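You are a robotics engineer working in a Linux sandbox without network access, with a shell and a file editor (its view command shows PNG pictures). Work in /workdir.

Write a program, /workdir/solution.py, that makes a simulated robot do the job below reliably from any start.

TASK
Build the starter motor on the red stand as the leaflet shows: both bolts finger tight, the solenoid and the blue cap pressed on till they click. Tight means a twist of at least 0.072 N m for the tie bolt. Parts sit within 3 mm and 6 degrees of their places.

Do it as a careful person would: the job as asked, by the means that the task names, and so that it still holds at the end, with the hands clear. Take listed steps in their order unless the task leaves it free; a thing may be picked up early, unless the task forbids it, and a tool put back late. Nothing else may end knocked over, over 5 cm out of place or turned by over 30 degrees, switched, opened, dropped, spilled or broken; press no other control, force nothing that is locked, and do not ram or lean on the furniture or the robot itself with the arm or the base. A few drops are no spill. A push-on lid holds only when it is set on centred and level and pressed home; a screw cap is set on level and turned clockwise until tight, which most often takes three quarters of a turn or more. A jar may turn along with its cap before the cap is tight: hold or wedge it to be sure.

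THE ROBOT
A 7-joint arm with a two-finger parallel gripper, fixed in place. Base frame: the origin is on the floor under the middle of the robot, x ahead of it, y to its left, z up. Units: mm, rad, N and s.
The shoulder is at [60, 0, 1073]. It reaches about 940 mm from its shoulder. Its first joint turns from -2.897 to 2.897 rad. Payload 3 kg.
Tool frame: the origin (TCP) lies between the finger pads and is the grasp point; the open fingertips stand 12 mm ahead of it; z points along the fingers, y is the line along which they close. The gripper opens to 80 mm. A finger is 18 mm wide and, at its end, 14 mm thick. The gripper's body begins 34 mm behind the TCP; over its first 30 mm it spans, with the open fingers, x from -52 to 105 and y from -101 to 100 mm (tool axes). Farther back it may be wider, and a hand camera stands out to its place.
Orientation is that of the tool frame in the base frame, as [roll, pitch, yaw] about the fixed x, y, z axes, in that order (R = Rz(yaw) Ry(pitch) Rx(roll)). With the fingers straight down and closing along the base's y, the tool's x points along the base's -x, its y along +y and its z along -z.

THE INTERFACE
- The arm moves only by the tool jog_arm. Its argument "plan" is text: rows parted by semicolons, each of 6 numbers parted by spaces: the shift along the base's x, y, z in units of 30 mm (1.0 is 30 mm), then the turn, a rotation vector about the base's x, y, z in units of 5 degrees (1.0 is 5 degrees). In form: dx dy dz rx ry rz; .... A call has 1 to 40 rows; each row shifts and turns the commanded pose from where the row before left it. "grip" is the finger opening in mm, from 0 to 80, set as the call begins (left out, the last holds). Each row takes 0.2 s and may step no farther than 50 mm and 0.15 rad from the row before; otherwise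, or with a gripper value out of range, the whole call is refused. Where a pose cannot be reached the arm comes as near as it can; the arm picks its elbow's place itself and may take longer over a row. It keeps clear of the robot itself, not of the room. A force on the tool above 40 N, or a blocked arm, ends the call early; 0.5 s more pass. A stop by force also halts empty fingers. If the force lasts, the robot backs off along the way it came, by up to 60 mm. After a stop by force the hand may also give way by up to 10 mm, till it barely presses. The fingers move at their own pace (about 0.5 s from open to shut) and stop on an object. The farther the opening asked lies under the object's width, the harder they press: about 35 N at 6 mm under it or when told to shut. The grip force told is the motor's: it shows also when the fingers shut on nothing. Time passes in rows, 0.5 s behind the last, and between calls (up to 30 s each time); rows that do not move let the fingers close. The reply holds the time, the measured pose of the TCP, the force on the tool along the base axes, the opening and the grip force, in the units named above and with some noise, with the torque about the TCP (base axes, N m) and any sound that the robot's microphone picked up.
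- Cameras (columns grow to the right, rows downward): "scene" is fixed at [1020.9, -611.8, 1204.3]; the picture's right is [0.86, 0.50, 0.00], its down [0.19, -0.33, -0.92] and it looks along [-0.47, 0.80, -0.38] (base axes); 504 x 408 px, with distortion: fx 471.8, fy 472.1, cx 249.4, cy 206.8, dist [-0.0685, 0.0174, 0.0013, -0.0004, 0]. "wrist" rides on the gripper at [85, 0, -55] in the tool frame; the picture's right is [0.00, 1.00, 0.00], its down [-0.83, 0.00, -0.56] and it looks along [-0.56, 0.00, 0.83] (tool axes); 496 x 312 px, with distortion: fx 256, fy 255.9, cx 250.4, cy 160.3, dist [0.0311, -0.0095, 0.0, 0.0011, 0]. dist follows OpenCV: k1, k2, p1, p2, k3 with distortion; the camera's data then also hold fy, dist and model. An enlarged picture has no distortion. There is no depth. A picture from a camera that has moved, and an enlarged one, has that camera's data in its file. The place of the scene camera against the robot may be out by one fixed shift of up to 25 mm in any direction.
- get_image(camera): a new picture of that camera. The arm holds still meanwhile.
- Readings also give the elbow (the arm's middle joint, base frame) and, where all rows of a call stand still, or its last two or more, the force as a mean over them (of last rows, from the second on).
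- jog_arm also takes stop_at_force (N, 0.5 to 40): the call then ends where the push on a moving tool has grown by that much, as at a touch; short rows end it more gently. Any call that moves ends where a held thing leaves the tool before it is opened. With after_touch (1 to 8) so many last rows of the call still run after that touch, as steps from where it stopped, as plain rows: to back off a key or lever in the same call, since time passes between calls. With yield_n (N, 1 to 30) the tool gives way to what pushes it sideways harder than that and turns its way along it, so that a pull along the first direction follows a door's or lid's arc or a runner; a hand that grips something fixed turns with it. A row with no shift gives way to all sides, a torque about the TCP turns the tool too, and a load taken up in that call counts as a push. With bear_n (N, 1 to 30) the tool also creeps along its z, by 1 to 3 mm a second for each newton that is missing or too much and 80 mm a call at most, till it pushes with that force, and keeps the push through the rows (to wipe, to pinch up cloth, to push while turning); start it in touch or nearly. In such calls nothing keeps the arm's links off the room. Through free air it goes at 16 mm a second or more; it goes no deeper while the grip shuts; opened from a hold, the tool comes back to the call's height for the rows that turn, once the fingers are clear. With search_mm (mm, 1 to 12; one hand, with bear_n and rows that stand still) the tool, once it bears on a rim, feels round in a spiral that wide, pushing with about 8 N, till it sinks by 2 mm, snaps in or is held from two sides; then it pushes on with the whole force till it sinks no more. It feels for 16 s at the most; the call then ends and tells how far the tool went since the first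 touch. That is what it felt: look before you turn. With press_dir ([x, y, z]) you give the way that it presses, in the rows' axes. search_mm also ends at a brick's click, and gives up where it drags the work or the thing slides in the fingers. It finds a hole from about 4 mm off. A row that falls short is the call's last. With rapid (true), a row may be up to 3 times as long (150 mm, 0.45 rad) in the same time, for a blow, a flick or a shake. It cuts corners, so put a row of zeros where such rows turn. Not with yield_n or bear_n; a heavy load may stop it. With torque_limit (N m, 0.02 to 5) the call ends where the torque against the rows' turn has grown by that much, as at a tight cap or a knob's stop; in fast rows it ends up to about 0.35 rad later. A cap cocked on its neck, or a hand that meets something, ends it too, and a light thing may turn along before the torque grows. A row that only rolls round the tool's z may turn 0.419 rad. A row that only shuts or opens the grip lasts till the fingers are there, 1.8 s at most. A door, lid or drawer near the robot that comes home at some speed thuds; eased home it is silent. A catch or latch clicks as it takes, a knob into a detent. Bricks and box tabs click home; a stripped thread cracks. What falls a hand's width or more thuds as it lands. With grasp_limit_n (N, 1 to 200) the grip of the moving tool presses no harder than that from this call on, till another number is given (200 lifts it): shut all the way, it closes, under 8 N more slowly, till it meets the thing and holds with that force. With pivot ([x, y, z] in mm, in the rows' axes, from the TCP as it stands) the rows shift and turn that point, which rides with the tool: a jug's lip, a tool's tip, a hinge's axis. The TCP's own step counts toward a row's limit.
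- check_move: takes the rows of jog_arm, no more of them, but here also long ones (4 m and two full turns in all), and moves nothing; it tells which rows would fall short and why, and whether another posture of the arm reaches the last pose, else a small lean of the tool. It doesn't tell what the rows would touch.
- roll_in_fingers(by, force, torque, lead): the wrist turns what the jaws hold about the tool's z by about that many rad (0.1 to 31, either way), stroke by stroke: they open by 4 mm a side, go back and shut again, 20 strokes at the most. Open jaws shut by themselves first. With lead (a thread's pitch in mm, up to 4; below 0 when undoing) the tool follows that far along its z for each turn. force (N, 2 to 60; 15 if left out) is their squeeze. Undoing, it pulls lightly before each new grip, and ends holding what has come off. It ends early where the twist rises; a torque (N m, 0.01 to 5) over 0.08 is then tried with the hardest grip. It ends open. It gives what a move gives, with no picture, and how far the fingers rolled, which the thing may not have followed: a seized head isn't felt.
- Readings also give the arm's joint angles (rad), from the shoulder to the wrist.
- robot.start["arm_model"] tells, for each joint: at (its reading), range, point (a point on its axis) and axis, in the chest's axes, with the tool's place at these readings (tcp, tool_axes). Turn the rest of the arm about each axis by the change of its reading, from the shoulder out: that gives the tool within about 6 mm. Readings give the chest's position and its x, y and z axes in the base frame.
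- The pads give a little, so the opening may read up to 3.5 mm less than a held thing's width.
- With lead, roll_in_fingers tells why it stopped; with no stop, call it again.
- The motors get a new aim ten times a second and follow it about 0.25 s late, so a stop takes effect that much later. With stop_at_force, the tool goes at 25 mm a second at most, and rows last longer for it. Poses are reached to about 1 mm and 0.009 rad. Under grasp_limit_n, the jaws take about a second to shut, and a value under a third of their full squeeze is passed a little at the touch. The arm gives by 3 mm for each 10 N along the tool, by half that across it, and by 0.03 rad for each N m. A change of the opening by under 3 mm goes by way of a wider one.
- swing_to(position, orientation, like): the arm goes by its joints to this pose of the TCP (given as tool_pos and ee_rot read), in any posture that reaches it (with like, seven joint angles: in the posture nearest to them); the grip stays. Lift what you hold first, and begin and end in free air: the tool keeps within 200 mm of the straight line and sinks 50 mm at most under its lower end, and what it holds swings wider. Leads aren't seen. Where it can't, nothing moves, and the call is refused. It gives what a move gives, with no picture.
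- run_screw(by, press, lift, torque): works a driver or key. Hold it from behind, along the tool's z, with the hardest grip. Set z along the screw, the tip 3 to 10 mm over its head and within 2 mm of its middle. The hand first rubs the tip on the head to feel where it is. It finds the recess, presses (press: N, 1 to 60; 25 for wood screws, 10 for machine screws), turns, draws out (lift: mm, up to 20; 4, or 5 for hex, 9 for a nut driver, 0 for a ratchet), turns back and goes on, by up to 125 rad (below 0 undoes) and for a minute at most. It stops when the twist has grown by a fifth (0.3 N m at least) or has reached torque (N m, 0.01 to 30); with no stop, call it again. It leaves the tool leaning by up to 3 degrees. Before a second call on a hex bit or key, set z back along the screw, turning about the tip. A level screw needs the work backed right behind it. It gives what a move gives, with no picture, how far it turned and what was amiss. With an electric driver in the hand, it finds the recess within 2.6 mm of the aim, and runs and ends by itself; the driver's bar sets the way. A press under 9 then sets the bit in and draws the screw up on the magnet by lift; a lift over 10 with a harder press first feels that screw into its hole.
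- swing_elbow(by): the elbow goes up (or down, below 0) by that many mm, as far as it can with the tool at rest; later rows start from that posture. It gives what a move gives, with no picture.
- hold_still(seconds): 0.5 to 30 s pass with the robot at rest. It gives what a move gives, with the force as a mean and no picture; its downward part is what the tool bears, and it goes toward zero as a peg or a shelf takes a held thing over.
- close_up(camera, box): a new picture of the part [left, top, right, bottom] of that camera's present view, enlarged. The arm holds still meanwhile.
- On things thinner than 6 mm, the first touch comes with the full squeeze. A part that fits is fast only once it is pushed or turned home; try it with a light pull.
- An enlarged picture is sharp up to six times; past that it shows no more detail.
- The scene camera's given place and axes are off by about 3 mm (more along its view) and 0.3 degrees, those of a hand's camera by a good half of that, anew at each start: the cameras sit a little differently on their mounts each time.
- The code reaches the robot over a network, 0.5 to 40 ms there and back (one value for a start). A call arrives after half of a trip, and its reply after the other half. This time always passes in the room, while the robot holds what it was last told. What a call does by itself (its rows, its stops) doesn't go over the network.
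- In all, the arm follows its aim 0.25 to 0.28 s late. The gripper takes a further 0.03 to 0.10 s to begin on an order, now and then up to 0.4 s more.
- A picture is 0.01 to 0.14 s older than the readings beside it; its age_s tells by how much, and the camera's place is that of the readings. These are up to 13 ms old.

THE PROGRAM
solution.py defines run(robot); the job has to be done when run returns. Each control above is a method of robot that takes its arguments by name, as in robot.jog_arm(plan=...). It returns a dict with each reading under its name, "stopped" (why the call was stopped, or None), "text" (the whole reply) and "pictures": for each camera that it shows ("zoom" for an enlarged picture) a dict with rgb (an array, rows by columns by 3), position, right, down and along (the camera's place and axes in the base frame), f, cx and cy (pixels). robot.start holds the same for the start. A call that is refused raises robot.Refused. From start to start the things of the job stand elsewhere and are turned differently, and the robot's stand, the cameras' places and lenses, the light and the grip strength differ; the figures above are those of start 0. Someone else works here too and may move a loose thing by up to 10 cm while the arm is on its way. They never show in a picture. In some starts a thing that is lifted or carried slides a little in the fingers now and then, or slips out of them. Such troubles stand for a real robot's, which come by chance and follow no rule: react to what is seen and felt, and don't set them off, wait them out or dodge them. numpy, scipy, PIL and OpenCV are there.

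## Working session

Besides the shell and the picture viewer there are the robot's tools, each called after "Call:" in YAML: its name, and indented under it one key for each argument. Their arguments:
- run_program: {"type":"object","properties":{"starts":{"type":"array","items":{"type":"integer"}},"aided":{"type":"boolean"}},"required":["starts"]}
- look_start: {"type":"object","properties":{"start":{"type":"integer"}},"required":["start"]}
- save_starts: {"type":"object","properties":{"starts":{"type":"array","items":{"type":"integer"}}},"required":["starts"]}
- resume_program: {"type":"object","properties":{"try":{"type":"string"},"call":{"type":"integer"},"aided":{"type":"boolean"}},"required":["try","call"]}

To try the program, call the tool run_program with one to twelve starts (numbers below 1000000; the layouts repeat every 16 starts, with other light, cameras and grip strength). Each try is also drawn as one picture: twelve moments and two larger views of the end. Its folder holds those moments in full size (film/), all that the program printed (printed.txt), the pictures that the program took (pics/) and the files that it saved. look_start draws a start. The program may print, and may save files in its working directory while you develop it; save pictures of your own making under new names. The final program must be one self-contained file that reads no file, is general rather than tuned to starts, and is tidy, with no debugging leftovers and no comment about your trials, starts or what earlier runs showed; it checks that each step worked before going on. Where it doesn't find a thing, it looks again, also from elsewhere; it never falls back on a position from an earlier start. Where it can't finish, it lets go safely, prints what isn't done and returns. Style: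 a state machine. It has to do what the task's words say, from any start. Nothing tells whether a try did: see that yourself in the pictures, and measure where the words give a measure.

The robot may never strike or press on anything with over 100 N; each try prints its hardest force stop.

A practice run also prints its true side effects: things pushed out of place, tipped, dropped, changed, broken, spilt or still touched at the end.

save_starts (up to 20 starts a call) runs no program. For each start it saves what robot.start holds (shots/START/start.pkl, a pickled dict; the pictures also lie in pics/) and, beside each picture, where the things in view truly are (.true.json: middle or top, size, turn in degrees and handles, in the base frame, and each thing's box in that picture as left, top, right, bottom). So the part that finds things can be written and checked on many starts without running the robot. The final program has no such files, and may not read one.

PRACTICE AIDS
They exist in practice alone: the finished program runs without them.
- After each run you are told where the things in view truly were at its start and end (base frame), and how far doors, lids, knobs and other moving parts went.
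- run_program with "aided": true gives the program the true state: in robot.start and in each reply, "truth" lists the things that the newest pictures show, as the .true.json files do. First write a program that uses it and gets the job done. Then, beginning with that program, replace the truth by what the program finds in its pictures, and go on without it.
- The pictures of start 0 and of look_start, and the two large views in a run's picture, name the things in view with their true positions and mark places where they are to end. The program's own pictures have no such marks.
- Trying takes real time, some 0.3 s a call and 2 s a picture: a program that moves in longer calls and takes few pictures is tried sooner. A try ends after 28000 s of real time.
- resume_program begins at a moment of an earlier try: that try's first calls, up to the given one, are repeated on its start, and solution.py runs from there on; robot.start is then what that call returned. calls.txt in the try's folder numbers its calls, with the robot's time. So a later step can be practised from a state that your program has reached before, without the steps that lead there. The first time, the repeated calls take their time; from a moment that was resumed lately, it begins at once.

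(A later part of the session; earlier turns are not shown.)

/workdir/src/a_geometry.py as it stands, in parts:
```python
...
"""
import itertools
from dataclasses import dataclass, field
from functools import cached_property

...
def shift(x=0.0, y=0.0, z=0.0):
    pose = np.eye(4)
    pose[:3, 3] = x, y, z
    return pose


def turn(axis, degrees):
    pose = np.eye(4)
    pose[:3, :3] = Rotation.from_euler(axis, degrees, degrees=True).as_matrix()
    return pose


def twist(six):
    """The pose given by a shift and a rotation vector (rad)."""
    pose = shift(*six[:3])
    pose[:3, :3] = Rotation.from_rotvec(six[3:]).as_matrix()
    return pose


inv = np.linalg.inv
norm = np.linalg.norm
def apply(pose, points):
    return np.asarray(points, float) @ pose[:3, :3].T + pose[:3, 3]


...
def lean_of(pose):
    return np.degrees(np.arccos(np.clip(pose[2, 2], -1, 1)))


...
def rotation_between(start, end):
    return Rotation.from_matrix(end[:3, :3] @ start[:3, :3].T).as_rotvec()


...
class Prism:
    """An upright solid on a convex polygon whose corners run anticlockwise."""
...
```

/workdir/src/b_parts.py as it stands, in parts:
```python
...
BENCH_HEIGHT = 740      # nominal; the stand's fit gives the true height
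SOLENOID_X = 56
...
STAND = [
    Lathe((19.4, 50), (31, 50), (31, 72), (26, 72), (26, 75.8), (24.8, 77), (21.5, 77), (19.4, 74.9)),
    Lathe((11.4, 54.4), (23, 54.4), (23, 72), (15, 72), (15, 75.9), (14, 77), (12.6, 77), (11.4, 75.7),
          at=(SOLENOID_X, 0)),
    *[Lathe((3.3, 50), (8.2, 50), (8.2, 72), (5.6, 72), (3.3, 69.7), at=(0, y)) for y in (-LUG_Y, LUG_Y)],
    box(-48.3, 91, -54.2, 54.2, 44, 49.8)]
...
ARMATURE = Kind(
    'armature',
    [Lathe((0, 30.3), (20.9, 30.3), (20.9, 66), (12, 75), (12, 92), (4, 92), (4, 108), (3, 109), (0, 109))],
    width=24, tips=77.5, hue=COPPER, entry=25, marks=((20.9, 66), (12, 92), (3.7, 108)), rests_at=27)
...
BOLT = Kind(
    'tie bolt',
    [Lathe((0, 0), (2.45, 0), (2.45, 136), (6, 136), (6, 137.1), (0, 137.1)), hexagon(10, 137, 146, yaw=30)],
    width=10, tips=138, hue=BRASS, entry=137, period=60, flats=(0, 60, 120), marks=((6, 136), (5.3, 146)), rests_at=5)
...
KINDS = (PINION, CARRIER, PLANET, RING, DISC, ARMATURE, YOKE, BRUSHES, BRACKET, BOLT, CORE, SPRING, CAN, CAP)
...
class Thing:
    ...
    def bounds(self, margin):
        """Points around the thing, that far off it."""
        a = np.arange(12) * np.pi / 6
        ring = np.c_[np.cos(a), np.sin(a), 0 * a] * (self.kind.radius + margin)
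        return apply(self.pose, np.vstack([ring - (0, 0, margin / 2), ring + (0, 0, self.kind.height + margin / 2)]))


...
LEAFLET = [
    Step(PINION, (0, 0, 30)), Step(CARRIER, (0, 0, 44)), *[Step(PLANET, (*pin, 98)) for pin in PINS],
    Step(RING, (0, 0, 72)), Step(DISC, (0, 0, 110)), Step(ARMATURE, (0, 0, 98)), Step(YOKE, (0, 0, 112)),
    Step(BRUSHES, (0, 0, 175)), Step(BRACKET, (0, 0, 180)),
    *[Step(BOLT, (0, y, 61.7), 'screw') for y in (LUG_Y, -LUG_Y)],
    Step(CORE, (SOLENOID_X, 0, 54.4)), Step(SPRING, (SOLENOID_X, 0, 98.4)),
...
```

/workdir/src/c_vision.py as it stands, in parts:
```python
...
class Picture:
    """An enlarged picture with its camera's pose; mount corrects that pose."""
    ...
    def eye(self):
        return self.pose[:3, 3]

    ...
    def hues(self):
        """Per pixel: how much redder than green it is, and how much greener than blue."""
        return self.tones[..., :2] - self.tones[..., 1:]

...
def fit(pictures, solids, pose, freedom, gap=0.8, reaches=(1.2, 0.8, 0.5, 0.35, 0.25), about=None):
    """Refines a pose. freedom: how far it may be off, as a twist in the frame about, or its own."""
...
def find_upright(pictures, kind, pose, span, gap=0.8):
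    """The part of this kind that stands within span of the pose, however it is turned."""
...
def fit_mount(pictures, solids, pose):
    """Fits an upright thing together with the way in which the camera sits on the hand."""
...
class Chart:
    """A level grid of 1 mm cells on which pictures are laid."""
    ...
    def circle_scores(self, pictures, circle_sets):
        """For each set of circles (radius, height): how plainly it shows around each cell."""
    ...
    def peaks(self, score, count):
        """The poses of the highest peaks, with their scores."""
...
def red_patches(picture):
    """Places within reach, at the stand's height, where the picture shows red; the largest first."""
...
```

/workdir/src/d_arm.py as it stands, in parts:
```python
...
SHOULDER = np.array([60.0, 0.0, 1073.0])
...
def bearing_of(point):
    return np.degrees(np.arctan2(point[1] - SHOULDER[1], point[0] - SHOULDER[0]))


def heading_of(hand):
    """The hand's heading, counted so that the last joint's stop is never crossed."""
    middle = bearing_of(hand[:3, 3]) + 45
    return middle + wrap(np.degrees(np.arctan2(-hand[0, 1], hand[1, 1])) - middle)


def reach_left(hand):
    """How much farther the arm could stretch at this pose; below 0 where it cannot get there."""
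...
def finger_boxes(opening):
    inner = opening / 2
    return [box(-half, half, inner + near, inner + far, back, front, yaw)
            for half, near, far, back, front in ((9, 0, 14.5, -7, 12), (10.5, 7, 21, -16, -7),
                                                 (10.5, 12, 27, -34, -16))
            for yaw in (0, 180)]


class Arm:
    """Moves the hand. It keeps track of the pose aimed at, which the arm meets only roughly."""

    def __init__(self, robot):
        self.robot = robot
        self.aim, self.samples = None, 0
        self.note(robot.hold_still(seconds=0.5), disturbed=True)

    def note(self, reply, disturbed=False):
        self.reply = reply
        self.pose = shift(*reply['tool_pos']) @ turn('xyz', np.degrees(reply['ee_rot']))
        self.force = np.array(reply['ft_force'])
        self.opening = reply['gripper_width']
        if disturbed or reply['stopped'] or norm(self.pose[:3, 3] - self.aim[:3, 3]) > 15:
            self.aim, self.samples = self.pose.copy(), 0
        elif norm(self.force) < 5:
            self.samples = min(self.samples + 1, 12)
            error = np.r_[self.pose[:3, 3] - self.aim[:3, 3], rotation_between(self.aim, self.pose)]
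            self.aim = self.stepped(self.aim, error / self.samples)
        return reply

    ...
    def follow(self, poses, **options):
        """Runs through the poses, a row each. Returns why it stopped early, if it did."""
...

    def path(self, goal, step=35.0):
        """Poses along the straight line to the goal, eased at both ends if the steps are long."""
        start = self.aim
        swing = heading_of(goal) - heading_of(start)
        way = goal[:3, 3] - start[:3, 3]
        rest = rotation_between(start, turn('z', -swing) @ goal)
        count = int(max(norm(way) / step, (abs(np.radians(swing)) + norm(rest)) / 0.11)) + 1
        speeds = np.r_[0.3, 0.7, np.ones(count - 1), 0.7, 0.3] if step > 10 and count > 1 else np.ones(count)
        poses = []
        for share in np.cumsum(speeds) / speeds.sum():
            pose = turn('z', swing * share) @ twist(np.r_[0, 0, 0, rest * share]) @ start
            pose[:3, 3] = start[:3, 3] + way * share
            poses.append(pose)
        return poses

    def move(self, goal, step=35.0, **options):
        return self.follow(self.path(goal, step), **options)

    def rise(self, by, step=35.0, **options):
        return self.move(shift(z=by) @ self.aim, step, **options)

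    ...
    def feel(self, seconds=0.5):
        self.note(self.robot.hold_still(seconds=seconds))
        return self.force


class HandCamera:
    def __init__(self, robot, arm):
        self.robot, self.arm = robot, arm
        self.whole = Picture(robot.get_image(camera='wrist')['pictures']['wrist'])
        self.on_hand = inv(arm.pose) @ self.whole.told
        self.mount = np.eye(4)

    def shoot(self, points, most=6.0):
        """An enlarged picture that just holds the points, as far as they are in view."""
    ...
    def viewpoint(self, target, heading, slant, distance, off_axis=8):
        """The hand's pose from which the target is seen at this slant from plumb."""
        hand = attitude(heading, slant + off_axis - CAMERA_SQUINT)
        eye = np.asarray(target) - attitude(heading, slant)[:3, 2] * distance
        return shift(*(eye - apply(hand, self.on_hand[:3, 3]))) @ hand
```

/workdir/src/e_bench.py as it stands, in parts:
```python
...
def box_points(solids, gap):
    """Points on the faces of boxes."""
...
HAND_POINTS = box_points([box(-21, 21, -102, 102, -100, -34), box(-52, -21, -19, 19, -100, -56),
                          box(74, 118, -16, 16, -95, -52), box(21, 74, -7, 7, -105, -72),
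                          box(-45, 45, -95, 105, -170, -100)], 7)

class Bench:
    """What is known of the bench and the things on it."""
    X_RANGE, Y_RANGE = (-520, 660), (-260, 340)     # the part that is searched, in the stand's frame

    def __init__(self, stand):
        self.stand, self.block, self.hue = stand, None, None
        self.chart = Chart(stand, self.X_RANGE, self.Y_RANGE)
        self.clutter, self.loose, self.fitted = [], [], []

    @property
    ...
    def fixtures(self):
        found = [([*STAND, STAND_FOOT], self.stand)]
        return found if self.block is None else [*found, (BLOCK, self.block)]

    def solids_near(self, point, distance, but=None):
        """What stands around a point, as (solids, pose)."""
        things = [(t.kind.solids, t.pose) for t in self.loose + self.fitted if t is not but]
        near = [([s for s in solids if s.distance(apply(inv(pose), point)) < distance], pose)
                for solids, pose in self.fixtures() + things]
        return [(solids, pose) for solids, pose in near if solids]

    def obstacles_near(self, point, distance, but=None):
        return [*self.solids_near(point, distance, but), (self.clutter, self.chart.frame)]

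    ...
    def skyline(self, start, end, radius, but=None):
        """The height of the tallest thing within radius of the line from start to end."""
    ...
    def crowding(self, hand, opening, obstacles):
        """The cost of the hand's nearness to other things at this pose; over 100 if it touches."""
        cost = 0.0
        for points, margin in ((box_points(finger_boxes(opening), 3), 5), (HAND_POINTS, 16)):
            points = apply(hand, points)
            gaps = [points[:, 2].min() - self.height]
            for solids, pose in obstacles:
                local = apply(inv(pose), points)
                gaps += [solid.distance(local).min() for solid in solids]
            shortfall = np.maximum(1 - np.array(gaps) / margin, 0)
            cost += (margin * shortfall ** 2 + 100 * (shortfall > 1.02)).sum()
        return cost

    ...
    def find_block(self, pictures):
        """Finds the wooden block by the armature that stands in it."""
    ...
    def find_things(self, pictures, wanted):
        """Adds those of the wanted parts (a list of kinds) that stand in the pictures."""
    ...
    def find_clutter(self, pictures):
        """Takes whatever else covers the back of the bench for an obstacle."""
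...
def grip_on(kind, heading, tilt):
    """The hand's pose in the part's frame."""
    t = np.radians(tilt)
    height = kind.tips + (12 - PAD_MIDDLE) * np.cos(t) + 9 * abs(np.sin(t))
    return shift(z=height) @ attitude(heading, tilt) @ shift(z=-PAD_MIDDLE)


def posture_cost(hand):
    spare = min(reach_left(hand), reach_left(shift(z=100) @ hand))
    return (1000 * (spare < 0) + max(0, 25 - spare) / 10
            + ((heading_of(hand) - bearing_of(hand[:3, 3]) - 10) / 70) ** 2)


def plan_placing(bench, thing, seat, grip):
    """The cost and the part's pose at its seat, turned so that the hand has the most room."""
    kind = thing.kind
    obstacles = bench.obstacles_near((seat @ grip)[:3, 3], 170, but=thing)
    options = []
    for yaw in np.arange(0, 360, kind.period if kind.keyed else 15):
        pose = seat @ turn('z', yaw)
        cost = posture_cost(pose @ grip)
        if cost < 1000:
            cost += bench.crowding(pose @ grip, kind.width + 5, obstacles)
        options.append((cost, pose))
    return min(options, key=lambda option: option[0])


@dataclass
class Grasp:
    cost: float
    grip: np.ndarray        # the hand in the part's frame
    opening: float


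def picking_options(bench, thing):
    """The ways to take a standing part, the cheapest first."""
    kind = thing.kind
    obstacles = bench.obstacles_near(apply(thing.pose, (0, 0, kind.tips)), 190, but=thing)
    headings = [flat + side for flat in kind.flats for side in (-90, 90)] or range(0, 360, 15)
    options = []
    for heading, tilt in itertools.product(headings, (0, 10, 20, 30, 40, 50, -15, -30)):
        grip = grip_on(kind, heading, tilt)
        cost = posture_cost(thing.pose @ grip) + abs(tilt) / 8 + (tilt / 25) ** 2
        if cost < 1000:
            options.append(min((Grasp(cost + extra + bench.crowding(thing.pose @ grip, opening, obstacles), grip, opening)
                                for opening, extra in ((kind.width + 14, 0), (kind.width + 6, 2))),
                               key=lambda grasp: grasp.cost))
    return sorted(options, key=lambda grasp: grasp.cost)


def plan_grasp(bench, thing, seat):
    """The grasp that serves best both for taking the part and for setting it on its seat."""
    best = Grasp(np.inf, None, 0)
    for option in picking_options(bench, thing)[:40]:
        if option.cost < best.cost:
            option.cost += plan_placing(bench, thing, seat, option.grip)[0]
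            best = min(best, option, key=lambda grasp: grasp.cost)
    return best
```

View /workdir/tmp/m.png

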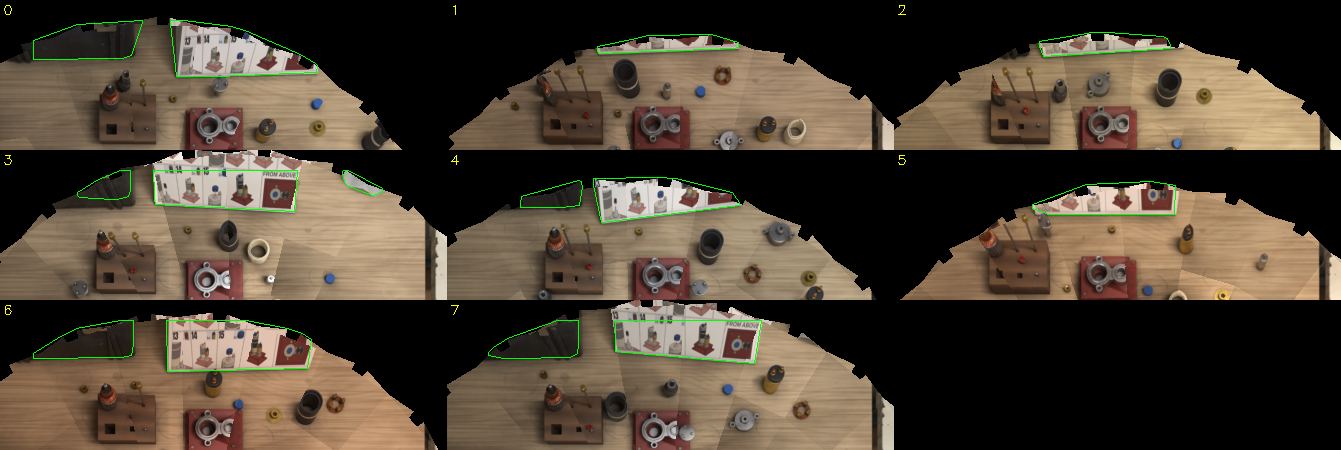

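```bash
cd /workdir; cat dev/t_survey.py; echo ------; cat dev/t_collect.py; echo ------; cat dev/t_stand.py; echo -----; cat dev/lib.py; cat dev/build.sh; cat dev/show.py
```

```text
from lib import *
NM={'armature':'rewound armature','blue cap':'dust cap'}
ims=[]
for s in (0,2,3,4,6,7,12,13):
    D=load2(8,s); S,M=pickle.load(open(f'cal8_{s}.pkl','rb')); P=[Picture(p,M,[(finger_boxes(80),p['hand'])]) for p in D['log'] if p['tag']=='survey']; t0=time.time()
    b=Bench(S); p0=Picture([p for p in D['log'] if p['tag']=='cal'][0]); b.hue=np.median(p0.hues.reshape(-1,2),0)
    b.find_block(P)
    for p in P: p.screens+=b.fixtures()
    want=[st.kind for st in LEAFLET if st.kind not in(ARMATURE,BOLT)]
    b.find_things(P,want); b.find_clutter(P); txt=''; t1=time.time()
    for t in b.loose:
        tr=[x['centre'][:2] for x in D['truth'] if x['name']==NM.get(t.kind.name,t.kind.name)]
        e=min([norm(t.pose[:2,3]-x) for x in tr]+[999])
        txt+=f" {t.kind.name[:8]}:{t.score:.2f}"+(f'(ERR {e:.0f})' if e>3 and tr else '')
        c=picking_options(b,t)[0]
        if c.cost>8: txt+=f'[cost {c.cost:.0f} tilt {180-lean_of(c.grip):.0f}]'
    print(s,b.hue,len(b.loose),round(t1-t0),round(time.time()-t1),txt)
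    m=mosaic(P,S,res=3)
    for c in b.clutter: cv2.polylines(m,[np.int32(np.c_[c.corners[:,0]+100,660-c.corners[:,1]]/3)],True,(0,255,0))
    ims.append(m[:150])
mont(ims,3)
------
import pickle,time
def run(robot):
    arm=Arm(robot); cam=HandCamera(robot,arm); log=[]; truth=list(robot.start['truth'])
    cu=robot.close_up
    class R:
        def close_up(s,**k):
            r=cu(**k); p=dict(r['pictures']['zoom']); p.update(tag=tag,hand=arm.pose,w=arm.opening); log.append(p)
            for t in r['truth']:
                if not any(u['name']==t['name'] and norm(np.array(u['centre'])-t['centre'])<3 for u in truth): truth.append(t)
            return r
    cam.robot=R()
    def polar(b,r,z): return np.r_[SHOULDER[:2]+r*np.array([np.cos(np.radians(b)),np.sin(np.radians(b))]),z]
    def station(b):
        g=cam.viewpoint(polar(b,590,740),b,14,465,0); s=arm.move(g)
        if s or norm(arm.pose[:3,3]-g[:3,3])>2: print('short',b,s)
    arm.rise(max(1,1100-arm.pose[2,3]))
    tag='wide'
    for b in (-25,25,75):
        station(b); cam.shoot([polar(b,590,740)],1.0/0.98)
    bo=[x for x in truth if x['name']=='tie bolt']; c=np.mean([x['centre'] for x in bo],0)
    S=shift(c[0],c[1],740)@turn('z',bo[0]['yaw'])@shift(205,-65.5,0); b0=bearing_of(S[:3,3])
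    tag='survey'
    for b in b0+np.arange(84,-85,-14):
        T=[polar(b,r,740) for r in (410,600,820)]
        T=[t for t in T if -620<apply(inv(S),t)[0]<720 and abs(apply(inv(S),t)[1])<360]
        if T: station(b)
        for t in T: cam.shoot([t],2.5)
    tag='cal'
    c=apply(S,(20,0,65))
    for h,sl,d in ((0,15,300),(-80,25,200),(0,50,280),(0,25,160),(80,25,200),(165,15,200)):
        g=cam.viewpoint(c,b0+h,sl,d); s=arm.move(g)
        if s or norm(arm.pose[:3,3]-g[:3,3])>2: print('short',h,s,reach_left(g))
        cam.shoot(apply(S,list(itertools.product((-36,84),(-50,50),(60,77)))) if d<300 else [c],6 if d<300 else 1.7)
    pickle.dump(dict(log=log,truth=truth,S=S),open('log.pkl','wb'))
    print(len(truth),len(log))
------
from lib import *
import json
for s in range(0):
    d=pickle.load(open(f'../shots/{s}/start.pkl','rb'))
    t=json.load(open(f'../shots/{s}/pics/000_scene.true.json'))['things']
    b=[x for x in t if x['name']=='tie bolt']; c=np.mean([x['centre'] for x in b],0)
    S=shift(c[0],c[1],740)@turn('z',b[0]['yaw'])@shift(205,-65.5,0)
    print(s,[apply(inv(S),q)[:2].round() for q in red_patches(Picture(d['pictures']['scene']))],[apply(inv(S),q)[:2].round() for q in red_patches(Picture(d['pictures']['wrist']))])
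for s in (0,2,3,4,6,7,12,13):
    D=load2(8,s); P=[Picture(p) for p in D['log'] if p['tag']=='cal']; t0=time.time()
    ch=Chart(shift(*D['S'][:3,3]),(-130,130),(-130,130))
    sc=ch.circle_scores(P[:1],[((31,72),(26,75),(19.4,75)),((23,72),(15,75),(11.4,76))])
    pk=[ch.peaks(x,2) for x in sc]
    a,b=pk[0][0][1][:3,3],pk[1][0][1][:3,3]
    T=shift(*a)@turn('z',np.degrees(np.arctan2(*(b-a)[1::-1])))
    T2,M=fit_mount(P,STAND,T)
    print(s,np.round([q[0] for p in pk for q in p],2),norm(a-b).round(1),six(inv(D['S'])@T2)[[0,1,2,5]],six(M),likeness(P,STAND,T2).round(2),round(time.time()-t0,1))
    pickle.dump((T2,M),open(f'cal8_{s}.pkl','wb'))
-----
import glob,sys,time
from show import *
for f in sorted(glob.glob('/workdir/src/[a-y]_*.py')): exec(compile(open(f).read(),f,'exec'))
np.set_printoptions(suppress=True,linewidth=200,precision=2)
def overlay(p,things,sc=2,flip=True,gap=0.8):
    im=cv2.resize(p.rgb,None,fx=sc,fy=sc,interpolation=cv2.INTER_CUBIC)
    for solids,pose in things:
        for u,v in p.outline(solids,pose,gap)[1]:
            x,y=int(round((u+.5)*sc-.5)),int(round((v+.5)*sc-.5)); im[y,x]=(0,255,0)
    return im[::-1,::-1] if flip else im
def six(T): return np.r_[T[:3,3],np.degrees(Rotation.from_matrix(T[:3,:3]).as_rotvec())]
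def refine_shape(P,solids,poses,reach=0.6,skip=(),tie=True):
    """returns new solids with each lathe vertex refitted"""
    if not isinstance(poses,list): poses=[poses]*len(P)
    O=[p.outline(solids,T,0.5) for p,T in zip(P,poses)]
    M=[]
    for p,T,(pts,px,n) in zip(P,poses,O):
        if len(pts)<5: continue
        sc=p.scale_at(apply(T,pts)).mean(); re=max(reach*sc,1.2)
        off,w=p.nearest_edges(px,n,re); w=w/(1+(off/(0.7*re))**2)**2
        J=np.stack([((p.project(apply(T,pts+e*0.01))-px)*n).sum(1)/0.01 for e in np.eye(3)],1)
        M.append(np.c_[pts,J,off,w,p.agreement(px,n)])
    M=np.vstack(M); out=[]; info=[]
    for si,s in enumerate(solids):
        if si in skip: out.append(s); continue
        if isinstance(s,Prism):
            txt=''
            for nn,o in zip(s.normals,s.offsets):
                m=(abs(M[:,:2]@nn-o)<1e-3)&(abs(s.distance(M[:,:3]))<1e-3)&(abs(M[:,2]-s.top)<1e-3)
                A=np.c_[M[m,3:5]@nn,M[m,5]];w=M[m,7]
                d=np.linalg.solve(A.T@(A*w[:,None])+np.eye(2)*20,A.T@(w*M[m,6])); txt+=f' n{nn} {o+d[0]:.2f} z{s.top+d[1]:.2f} ({M[m,8].mean() if m.any() else 0:.1f})'
            info.append(txt); out.append(s); continue
        rel=M[:,:2]-s.at; r=norm(rel,axis=1); Jr=(M[:,3:5]*rel).sum(1)/np.maximum(r,1e-6)
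        n=len(s.section); A=np.eye(2*n+2)*30; b=np.zeros(2*n+2); q=[]
        for i,(ri,zi) in enumerate(s.section):
            j=(i+1)%n; rj,zj=s.section[j]
            m=(abs(r-ri)<1e-3)&(abs(M[:,2]-zi)<1e-3); q.append((M[m,8].mean() if m.any() else 0,m.sum()))
            if ri==rj: m|=(abs(r-ri)<1e-3)&(M[:,2]>min(zi,zj)+1e-3)&(M[:,2]<max(zi,zj)-1e-3)
            B=np.zeros((m.sum(),2*n+2)); B[:,2*i]=Jr[m]; B[:,2*i+1]=M[m,5]
            if s.at.any(): B[:,-2:]=M[m,3:5]
            A+=B.T@(B*M[m,7:8]); b+=B.T@(M[m,7]*M[m,6])
            for k in (0,1):
                if s.section[i,k]==s.section[j,k]:
                    v=np.zeros(2*n+2); v[2*i+k]=1; v[2*j+k]=-1; A+=1e10*np.outer(v,v)
        d=np.linalg.solve(A,b); sec=np.round(s.section+d[:-2].reshape(-1,2)+1e-4,2); sec[s.section[:,0]==0,0]=0
        for i in range(n):
            for k in (0,1):
                if s.section[i,k]==s.section[i-1,k]: sec[i,k]=sec[i-1,k]
        out.append(Lathe(*sec,at=np.round(s.at+d[-2:],2)))
        info.append(' '.join(f'({a:g},{b_:g})'+(f'[{qq[0]:.1f}]' if qq[1] else '') for (a,b_),qq in zip(sec,q))+f' at {out[-1].at}')
    return out,info
def section_map(P,T,rmax,z0,z1,at=(0,0),res=0.1,solids=None):
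    r=np.arange(0,rmax,res); z=np.arange(z1,z0,-res); acc=0
    for p in P:
        for a in np.radians(np.arange(0,360,6)):
            X=np.stack(np.broadcast_arrays(at[0]+r*np.cos(a),at[1]+r*np.sin(a),z[:,None]),-1)
            px=p.project(apply(T,X)); t=p.project(apply(T,X+0.1*np.array([-np.sin(a),np.cos(a),0])))-px
            t/=norm(t,axis=2)[...,None]; e=sample(p.edge_field,px)
            acc=acc-(e[...,0]*(t[...,0]**2-t[...,1]**2)+e[...,1]*2*t[...,0]*t[...,1])
    return (np.clip(acc/acc.max(),0,1)**2*255).astype(np.uint8)
def load2(n,s): return pickle.load(open(f'/workdir/runs/{n:03d}_start{s}/log.pkl','rb'))
def mosaic(P,S,z=0,res=2.0,x=(-620,720),y=(-340,400)):
    X=apply(S,np.stack(np.broadcast_arrays(np.arange(*x,res)[None],np.arange(y[1],y[0],-res)[:,None],z),-1))
    out=np.zeros(X.shape,np.uint8); best=np.full(X.shape[:2],1e9)
    for p in P:
        px=p.project(X); d=norm((px-[248,156])/[248,156],axis=2)+1e10*~p.holds(px)
        m=d<best; best[m]=d[m]; out[m]=sample(cv2.GaussianBlur(p.rgb,(0,0),0.5*res),px)[m]
    return out
#!/bin/bash
# build.sh [tail file]: joins the sources (and a development tail) into solution.py
cd /workdir; cat src/[a-z]_*.py $@ > solution.py; python3 -m py_compile solution.py
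import pickle, cv2, numpy as np, glob
def load(n): return pickle.load(open(glob.glob(f'/workdir/runs/{n:03d}_*/log.pkl')[0],'rb'))
def mont(ims,cols=3,out='/workdir/tmp/m.png',labels=None,sc=1):
    ims=[np.ascontiguousarray(i) for i in ims]
    if sc!=1: ims=[cv2.resize(i,None,fx=sc,fy=sc,interpolation=cv2.INTER_CUBIC if sc>1 else cv2.INTER_AREA) for i in ims]
    ims=[i if i.ndim==3 else np.dstack([i]*3) for i in ims]
    H=max(i.shape[0] for i in ims);W=max(i.shape[1] for i in ims)
    rows=(len(ims)+cols-1)//cols
    o=np.zeros((rows*H,cols*W,3),np.uint8)
    for k,i in enumerate(ims):
        i=i.copy()
        cv2.putText(i,str(labels[k]) if labels is not None else str(k),(3,14),0,0.45,(255,255,0),1)
        o[k//cols*H:k//cols*H+i.shape[0],k%cols*W:k%cols*W+i.shape[1]]=i
    cv2.imwrite(out,o[:,:,::-1])
```

View /workdir/start0/pics/000_scene.png

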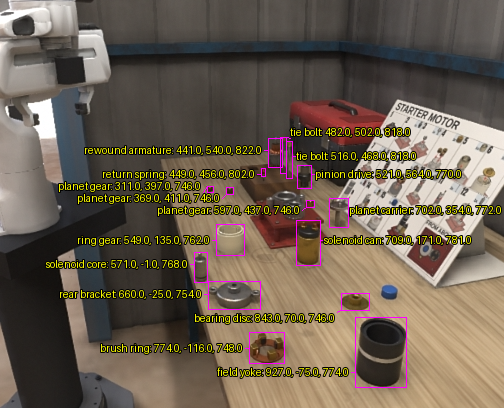

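```bash
cd /workdir/src; python3 - <<'E'
s=open('a_geometry.py').read()
s=s.replace("import itertools\n","import itertools\nfrom collections import Counter\n").replace("from functools import cached_property","from functools import cache, cached_property").replace("dataclass, field","dataclass")
open('a_geometry.py','w').write(s)

s=open('d_arm.py').read()
a=s.index("    def path(self, goal"); b=s.index("    def rise(")
s=s[:a]+'''    def move(self, *goals, step=35.0, **options):
        legs = [straight_path(start, goal, step) for start, goal in itertools.pairwise((self.aim, *goals))]
        return self.follow(sum(legs, []), **options)

'''+s[b:]
s=s.replace("return self.move(shift(z=by) @ self.aim, step, **options)","return self.move(shift(z=by) @ self.aim, step=step, **options)")
s=s.replace('''class Arm:
''','''def straight_path(start, goal, step):
    """Poses along the straight line to the goal, eased at both ends if the steps are long."""
    swing = heading_of(goal) - heading_of(start)
    way = goal[:3, 3] - start[:3, 3]
    rest = rotation_between(start, turn('z', -swing) @ goal)
    count = int(max(norm(way) / step, (abs(np.radians(swing)) + norm(rest)) / 0.11)) + 1
    speeds = np.r_[0.3, 0.7, np.ones(count - 1), 0.7, 0.3] if step > 10 and count > 1 else np.ones(count)
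    poses = []
    for share in np.cumsum(speeds) / speeds.sum():
        pose = turn('z', swing * share) @ twist(np.r_[0, 0, 0, rest * share]) @ start
        pose[:3, 3] = start[:3, 3] + way * share
        poses.append(pose)
    return poses


class Arm:
''')
open('d_arm.py','w').write(s)

s=open('e_bench.py').read()
s=s.replace('''class Bench:
''','''@cache
def finger_points(opening):
    return box_points(finger_boxes(opening), 3)


class Bench:
''').replace("((box_points(finger_boxes(opening), 3), 5)","((finger_points(opening), 5)")
a=s.index("def plan_placing")
s=s[:a]+'''@dataclass
class Grasp:
    cost: float
    grip: np.ndarray = None     # the hand's pose in the part's frame
    opening: float = 0          # of the fingers as they come down
    place: np.ndarray = None    # the part's pose on its seat


def plan_grasp(bench, thing, seat):
    """The grasp that serves best both for taking a standing part and for setting it on its seat."""
    kind = thing.kind
    around_part, around_seat = (bench.obstacles_near(apply(pose, (0, 0, kind.tips)), 180, but=thing)
                                for pose in (thing.pose, seat))

    @cache
    def placing_cost(heading, tilt):
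        hand = seat @ grip_on(kind, heading, tilt)
        cost = posture_cost(hand)
        return cost if cost >= 1000 else cost + bench.crowding(hand, kind.width + 6, around_seat)

    headings = [flat + side for flat in kind.flats for side in (-90, 90)] or range(0, 360, 15)
    options = sorted((posture_cost(thing.pose @ grip_on(kind, heading, tilt)) + abs(tilt) / 8 + (tilt / 25) ** 2,
                      heading, tilt) for heading in headings for tilt in (0, 10, 20, 30, 40, 50, -15, -30))
    best = Grasp(1000)
    for cost, heading, tilt in options:
        grip = grip_on(kind, heading, tilt)
        for opening, total in ((kind.width + 14, cost), (kind.width + 6, cost + 2)):
            if total < best.cost:
                total += bench.crowding(thing.pose @ grip, opening, around_part)
            if total < best.cost:
                placing, yaw = min((placing_cost((heading + yaw) % 360, tilt), yaw)
                                   for yaw in range(0, 360, kind.period if kind.keyed else 15))
                if total + placing < best.cost:
                    best = Grasp(total + placing, grip, opening, seat @ turn('z', yaw))
    return best
'''
open('e_bench.py','w').write(s)
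E
cat > f_job.py <<'E'


# ---------------------------------------------------------------------------- the job

def polar(bearing, radius, z):
    return apply(shift(*SHOULDER[:2]) @ turn('z', bearing), (radius, 0, z))


class Trouble(Exception):
    """The job cannot go on."""


class Job:
    """The state machine. Each state is a method that returns the next state."""

    def __init__(self, robot):
        self.robot = robot
        self.arm = Arm(robot)
        self.camera = HandCamera(robot, self.arm)
        self.steps = list(LEAFLET)
        self.tries = Counter()
        self.bench = self.part = self.grasp = None
        self.held = None    # the part's pose in the hand

    def run(self, state):
        try:
            while state:
                state = state()
        except (Trouble, self.robot.Refused) as trouble:
            self.give_up(trouble)

    # ------------------------------------------------------------------------ helpers

    @property
    def step(self):
        return self.steps[0]

    @property
    def seat(self):
        return self.bench.stand @ shift(*self.step.seat)

    def again(self, state, why, most):
        self.tries[why] += 1
        if self.tries[why] > most:
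            raise Trouble(why)
        return state

    def travel(self, goal, **options):
        """Takes the hand to the goal over everything that stands on the way."""
        ends = self.arm.aim, goal
        points = np.vstack([HAND_POINTS, finger_points(80)])
        if self.held is not None:
            points = np.vstack([points, Thing(self.part.kind, self.held).bounds(0)])
        hanging = max(-(points @ end[2, :3]).min() for end in ends)
        but = None if self.held is None else self.part
        level = self.bench.skyline(ends[0][:3, 3], ends[1][:3, 3], 130, but) + hanging + 20
        corners = [shift(z=level - end[2, 3]) @ end for end in ends if end[2, 3] < level]
        return self.arm.move(*corners, goal, **options)

    def look_at(self, thing, heading, slant, distance):
        """Brings the camera to bear on a thing, from as near to this side as the arm allows."""
        views = [(abs(aside) / 30 + more / 10, self.camera.viewpoint(thing.middle, heading + aside, slant + more, distance))
                 for aside in range(-180, 180, 20) for more in (0, 10, 20, 30)]
        obstacles = self.bench.obstacles_near(thing.middle, 300)
        for _, view in sorted(views, key=lambda view: view[0]):
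            if reach_left(view) > 5 and self.bench.crowding(view, 80, obstacles) < 1:
                return self.travel(view, grip=80)
        raise Trouble(f'there is no view of the {thing.kind.name}')

    # ------------------------------------------------------------------------ states

    def find_stand(self):
        scene = Picture(self.robot.get_image(camera='scene')['pictures']['scene'])
        for place in red_patches(scene) + red_patches(self.camera.whole):
            self.arm.move(self.camera.viewpoint(place, bearing_of(place), 18, 380), grip=80)
            picture = self.camera.shoot(place, 1.7)
            chart = Chart(shift(*place[:2], BENCH_HEIGHT), (-160, 160), (-160, 160))
            scores = chart.circle_scores([picture], [((31, 72), (26, 75), (19.4, 75)), ((23, 72), (15, 75), (11.4, 76))])
            (_, motor), (_, solenoid) = (chart.peaks(score, 1)[0] for score in scores)
            apart = (solenoid - motor)[:2, 3]
            if abs(norm(apart) - SOLENOID_X) < 5:
                self.bench = Bench(motor @ turn('z', np.degrees(np.arctan2(apart[1], apart[0]))))
                return self.calibrate
        return self.again(self.find_stand, 'the red stand was not found', 2)

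    def calibrate(self):
        stand = self.bench.stand
        middle = apply(stand, (20, 0, 65))
        corners = apply(stand, list(itertools.product((-36, 84), (-50, 50), (60, 77))))
        pictures = []
        for aside, slant, distance in ((0, 15, 300), (-80, 25, 200), (0, 50, 280), (0, 25, 160), (80, 25, 200), (165, 15, 200)):
            self.arm.move(self.camera.viewpoint(middle, bearing_of(middle) + aside, slant, distance))
            pictures.append(self.camera.shoot(corners, 6 if pictures else 1.7))
        stand, self.camera.mount = fit_mount(pictures, STAND, stand)
        if likeness(pictures, STAND, stand) < 0.58:
            self.camera.mount = np.eye(4)
            return self.again(self.find_stand, 'the housing on the stand was not recognised', 2)
        self.bench = Bench(stand)
        self.bench.hue = np.median(pictures[0].hues.reshape(-1, 2), 0)
        return self.survey

    def survey(self):
        bench, pictures = self.bench, []
        sweep = self.tries['parts are missing']
        middle, radii = ((590, (410, 600, 820)), (760, (580, 760, 950)))[sweep % 2]
        self.arm.rise(max(bench.height + 330 - self.arm.aim[2, 3], 0))
        for bearing in bearing_of(bench.stand[:3, 3]) + 5 * sweep + np.arange(84, -85, -14):
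            view = self.camera.viewpoint(polar(bearing, middle, bench.height), bearing, 14 + 4 * sweep, 465, 0)
            targets = [polar(bearing, radius, bench.height) for radius in radii]
            targets = [t for t in targets if (abs(apply(inv(bench.stand), t)[:2] - (60, 0)) < (620, 340)).all()]
            if targets and apply(inv(bench.stand), view[:3, 3])[0] > -450:
                self.arm.move(view)
                pictures += [self.camera.shoot(target, 2.5) for target in targets]
        if bench.block is None:
            bench.find_block(pictures)
        for picture in pictures:
            picture.screens += bench.fixtures()
        missing = Counter(step.kind for step in self.steps) - Counter(thing.kind for thing in bench.loose)
        bench.find_things(pictures, list(missing.elements()))
        if not bench.clutter:
            bench.find_clutter(pictures)
        if len(bench.loose) < len(self.steps):
            return self.again(self.survey, 'parts are missing', 3)
        return self.locate

    def locate(self):
        bench, kind = self.bench, self.step.kind
        plans = [(plan_grasp(bench, thing, self.seat), thing) for thing in bench.loose if thing.kind is kind]
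        grasp, self.part = min(plans, key=lambda plan: plan[0].cost)
        if grasp.grip is None:
            raise Trouble(f'the {kind.name} is out of reach')
        self.look_at(self.part, heading_of(self.part.pose @ grasp.grip), 22, 140 + kind.height)
        self.views = [self.camera.shoot(self.part.bounds(8))]
        self.views[0].screens += bench.solids_near(self.part.middle, 100, but=self.part)
        seen = find_upright(self.views, kind, self.part.pose, 6)
        if seen.score < 0.3:
            raise Trouble('not there')
        self.part.pose = seen.pose
        self.grasp = plan_grasp(bench, self.part, self.seat)
        return self.approach

    def approach(self):
        part, kind = self.part, self.part.kind
        self.travel(shift(z=kind.height - kind.tips + 15) @ part.pose @ self.grasp.grip, grip=self.grasp.opening)
        self.views.append(self.camera.shoot(part.bounds(5)))
        self.views[-1].screens += self.bench.solids_near(part.middle, 100, but=part)
        lean = 0.03 * (kind in (ARMATURE, BOLT))
        part.pose = fit(self.views, kind.solids, part.pose, (2, 2, 1, lean, lean, 0.05 * bool(kind.period)))
        if likeness(self.views[-1:], kind.solids, part.pose) < 0.3:
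            return self.again(self.locate, 'the part was not where it had been seen', 4)
        return self.take

    def take(self):
        arm, part = self.arm, self.part
        if arm.move(part.pose @ self.grasp.grip, step=3, stop_at_force=5):
            raise Trouble('touched')
        arm.grip(0)
        if not -4.5 < arm.opening - part.kind.width < 3:
            raise Trouble('wrong width')
        self.held = inv(arm.pose) @ part.pose
        self.see_in_hand()
        out = 55 - part.kind.rests_at if part.kind in (ARMATURE, BOLT) else 6
        arm.move(shift(*part.pose[:3, 2] * out) @ arm.aim, step=5)
        return self.carry

    def see_in_hand(self):
        kind, hand = self.part.kind, self.arm.pose
        pictures = [self.camera.shoot(Thing(kind, hand @ self.held).bounds(6))]
        pictures[0].screens += self.bench.solids_near(hand[:3, 3], 160, but=self.part)
        pose = fit(pictures, kind.solids, hand @ self.held, (0.5, 0.5, 0.3, 0.003, 0.01, 0.02 * bool(kind.period)), about=hand)
        self.held = inv(hand) @ pose
        return likeness(pictures, kind.solids, pose)

    def carry(self):
        if self.travel(shift(z=self.part.kind.entry + 12) @ self.grasp.place @ inv(self.held)):
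            raise Trouble('stopped')
        self.see_in_hand()
        return self.insert

    def insert(self):
        arm, kind = self.arm, self.part.kind
        home = self.grasp.place @ inv(self.held)
        arm.move(shift(z=kind.entry + 4) @ home)
        self.camera.shoot(Thing(kind, arm.pose @ self.held).bounds(25))
        heights = [kind.entry + 4]
        while heights[-1] > -6:
            heights.append(heights[-1] - (3 if 6 < heights[-1] < kind.entry - 4 else 1))
        arm.follow([shift(z=height) @ home for height in heights[1:]], stop_at_force=5)
        arm.feel()
        self.left = (inv(self.grasp.place) @ arm.pose @ self.held)[2, 3]
        if abs(self.left) > 2:
            raise Trouble(f'not home {self.left}')
        return self.release

    def release(self):
        arm, part = self.arm, self.part
        part.pose = self.grasp.place
        arm.grip(part.kind.width + 6)
        self.held = None
        arm.rise(part.kind.height - part.kind.tips + 15, step=5)
        return self.inspect

    def inspect(self):
        part, kind = self.part, self.part.kind
        pictures = [self.camera.shoot(part.bounds(8))]
        self.look_at(part, heading_of(self.arm.aim) + 50, 22, 130 + kind.height / 2)
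        pictures.append(self.camera.shoot(part.bounds(8)))
        for picture in pictures:
            picture.screens += self.bench.solids_near(part.middle, 100, but=part)
        part.pose = fit(pictures, kind.solids, part.pose, (1, 1, 1, 0.01, 0.01, 0.05 * bool(kind.period)))
        likeness(pictures, kind.solids, part.pose)
        self.bench.loose.remove(part)
        self.bench.fitted.append(part)
        self.steps.pop(0)
        self.tries.clear()
        return self.locate if self.steps else None

    def give_up(self, trouble):
        print('Not done:', trouble)


def run(robot):
    job = Job(robot)
    job.run(job.find_stand)
E
cat > ../dev/t_log.py <<'E'


# ======== development tail: logging, snapshots, resuming
import pickle as _pk, time as _t, traceback as _tb, base64 as _b64, zlib as _z, re as _re
RESUME = None
STOP_AT = None
def _six(T): return ' '.join(f'{v:.2f}' for v in np.r_[T[:3,3],np.degrees(Rotation.from_matrix(T[:3,:3]).as_euler('xyz'))])
class _Log:
    n=0; pic=0; state=''; job=None; f=None; snaps={}; pics=[]; truth=None
def _say(*a):
    print(*a,file=_Log.f,flush=True)
class _Proxy:
    def __init__(s,r): s._r=r; s.start=r.start; s.Refused=r.Refused
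    def __getattr__(s,name):
        fn=getattr(s._r,name)
        def call(**k):
            _Log.n+=1
            r=fn(**k)
            if r.get('truth'): _Log.truth=r['truth']
            if 'tool_pos' in r and name not in('get_image',):
                kk={a:b for a,b in k.items() if a!='plan'}
                extra=[l for l in r['text'].split('\n') if not _re.match(r'(time_s|tool_pos|ee_rot|ft_force|wrist_torque|gripper_width|grip_force|joint angles|elbow|chest|$)',l)]
                _say(f"    #{_Log.n} {name} {k.get('plan','').count(';')+1} {kk} t={r['time_s']} p={r['tool_pos']} F={r['ft_force']} M={r['wrist_torque']} w={r['gripper_width']} g={r['grip_force']}",' | '.join(extra)[:600])
            return r
        return call
_like=likeness
def likeness(pictures,solids,pose,gap=0.8):
    v=_like(pictures,solids,pose,gap); j=_Log.job
    if _Log.state not in('survey','find_stand') and gap<1.4:
        for p in pictures:
            if not hasattr(p,'num'):
                p.num=len(_Log.pics); _Log.pics.append(dict(jpg=cv2.imencode('.png',p.rgb)[1],f=p.f,middle=p.middle,pose=p.pose,told=p.told,hand=p.screens[0][1] if p.screens else None,w=getattr(p,'w',80),state=_Log.state,n=_Log.n,fits=[]))
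            _Log.pics[p.num]['fits'].append((next((k.name for k in KINDS if k.solids is solids),'stand'),pose))
        _say(f'  see {[p.num for p in pictures]} {v:.2f} stand[{_six(inv(j.bench.stand)@pose)}]', f'grip[{_six(inv(j.arm.pose)@pose@j.grasp.grip)}]' if j.held is not None else '')
    return v
_shoot=HandCamera.shoot
def _sh(s,*a,**k):
    p=_shoot(s,*a,**k); p.w=s.arm.opening; return p
HandCamera.shoot=_sh
_again=Job.again
def _ag(s,state,why,most):
    _say('  AGAIN',why); return _again(s,state,why,most)
Job.again=_ag
def _enc(o):
    if isinstance(o,Kind): return ('K',o.name)
    if isinstance(o,Thing): return ('T',id(o),{k:_enc(v) for k,v in vars(o).items()})
    if isinstance(o,Grasp): return ('G',dict(vars(o)))
    if isinstance(o,Prism): return ('P',o.corners,o.foot,o.top)
    if isinstance(o,list): return [_enc(x) for x in o]
    return o.copy() if isinstance(o,np.ndarray) else o
def _dec(o,memo):
    if isinstance(o,list): return [_dec(x,memo) for x in o]
    if isinstance(o,tuple) and isinstance(o[0],str):
        if o[0]=='K': return next(k for k in KINDS if k.name==o[1])
        if o[0]=='T': return memo.setdefault(o[1],Thing(**{k:_dec(v,memo) for k,v in o[2].items()}))
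        if o[0]=='G': return Grasp(**o[1])
        if o[0]=='P': return Prism(*o[1:])
    return o
def _snap(j):
    b=j.bench
    return dict(state=_Log.state,steps=len(j.steps),aim=j.arm.aim,mount=j.camera.mount,stand=b.stand,
        bench={k:_enc(v) for k,v in vars(b).items() if k not in('chart','stand')},job={k:_enc(getattr(j,k)) for k in('part','grasp','held')})
def _wrap(name):
    fn=getattr(Job,name)
    def state(s):
        _Log.state=name
        if s.bench: _Log.snaps[_Log.n]=_snap(s)
        _say(f'{name.upper()} {s.step.kind.name if s.steps else ""} call={_Log.n} cpu={_t.process_time():.0f} real={_t.time()-_Log.t0:.0f}')
        if STOP_AT and STOP_AT==(name,len(s.steps)): return None
        if name=='approach': _say(f'  grasp cost {s.grasp.cost:.1f} tilt {180-lean_of(s.grasp.grip):.0f} open {s.grasp.opening}')
        return fn(s)
    setattr(Job,name,state)
_names=list(vars(Job)); 
for _n in _names[_names.index('find_stand'):_names.index('give_up')]:
    if getattr(Job,_n).__code__.co_argcount==1 and _n!='see_in_hand': _wrap(_n)
def run(robot):
    _Log.f=open('log.txt','w'); _Log.t0=_t.time()
    try:
        if RESUME: _Log.n=RESUME[0]
        j=_Log.job=Job(_Proxy(robot)); first='find_stand'
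        if RESUME:
            d=_pk.loads(_z.decompress(_b64.b64decode(RESUME[1]))); memo={}
            j.steps=j.steps[-d['steps']:]; j.arm.aim=d['aim']; j.arm.samples=6; j.camera.mount=d['mount']; j.bench=Bench(d['stand']); first=RESUME[2] or d['state']
            for k,v in d['bench'].items(): setattr(j.bench,k,_dec(v,memo))
            for k,v in d['job'].items(): setattr(j,k,_dec(v,memo))
        j.run(getattr(j,first))
    except Exception:
        print(_tb.format_exc()[-900:]); _say(_tb.format_exc())
    _say(f'END left={len(_Log.job.steps)} call={_Log.n} cpu={_t.process_time():.0f} real={_t.time()-_Log.t0:.0f}')
    _pk.dump(dict(snaps=_Log.snaps,pics=_Log.pics),open('log.pkl','wb'))
E
cd ..; dev/build.sh dev/t_log.py; head -5 runs/008_start0/calls.txt | cut -c1-200; python3 -V
```

```text
1 1.0 s hold_still
2 1.0 s get_image
3 2.5 s jog_arm
4 5.3 s jog_arm
5 5.3 s close_up
Python 3.13.15
```

Call:
run_program:
  starts: [3]

```text
start 3: the program ran to its end; ended at 110 s after 63 calls; force stops 0; side effects: sm drive is still touched; picture: runs/009_start3/film.png
truly, at the start (base frame, mm): pinion drive middle [481.0, 631.0, 770.0], turned 116.0 degrees; planet carrier middle [353.0, 402.0, 772.0], turned 96.0 degrees; planet gear middle [288.0, 515.0, 746.0], turned 59.0 degrees; planet gear middle [344.0, 480.0, 746.0], turned -13.0 degrees; planet gear middle [238.0, 531.0, 746.0], turned 47.0 degrees; ring gear middle [459.0, 328.0, 762.0], turned 19.0 degrees; bearing disc middle [787.0, 332.0, 746.0], turned 79.0 degrees; rewound armature middle [335.0, 717.0, 822.0], turned -45.0 degrees; field yoke middle [705.0, 411.0, 774.0], turned 107.0 degrees; brush ring middle [723.0, 36.0, 748.0], turned 132.0 degrees; rear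 bracket middle [585.0, 573.0, 754.0], turned -86.0 degrees; solenoid core middle [563.0, 309.0, 768.0], turned -146.0 degrees; return spring middle [368.0, 642.0, 802.0], turned -33.0 degrees; tie bolt middle [376.0, 679.0, 818.0], turned -45.0 degrees; tie bolt middle [410.0, 645.0, 818.0], turned -45.0 degrees; solenoid can middle [688.0, 152.0, 781.0], turned 114.0 degrees
truly, at the end (base frame, mm): pinion drive middle [492.0, 469.0, 826.0], turned 71.0 degrees; planet carrier middle [353.0, 402.0, 772.0], turned 96.0 degrees; planet gear middle [288.0, 515.0, 746.0], turned 59.0 degrees; planet gear middle [344.0, 480.0, 746.0], turned -13.0 degrees; planet gear middle [238.0, 531.0, 746.0], turned 47.0 degrees; ring gear middle [459.0, 328.0, 762.0], turned 19.0 degrees; bearing disc middle [787.0, 332.0, 746.0], turned 79.0 degrees; rewound armature middle [335.0, 717.0, 822.0], turned -45.0 degrees; field yoke middle [705.0, 411.0, 774.0], turned 107.0 degrees; brush ring middle [723.0, 36.0, 748.0], turned 132.0 degrees; rear bracket middle [585.0, 573.0, 754.0], turned -86.0 degrees; solenoid core middle [563.0, 309.0, 768.0], turned -146.0 degrees; return spring middle [368.0, 642.0, 802.0], turned -33.0 degrees; tie bolt middle [376.0, 679.0, 818.0], turned -45.0 degrees; tie bolt middle [410.0, 645.0, 818.0], turned -45.0 degrees; solenoid can middle [688.0, 152.0, 781.0], turned 114.0 degrees
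Not done: not home 25.4134161763456
```

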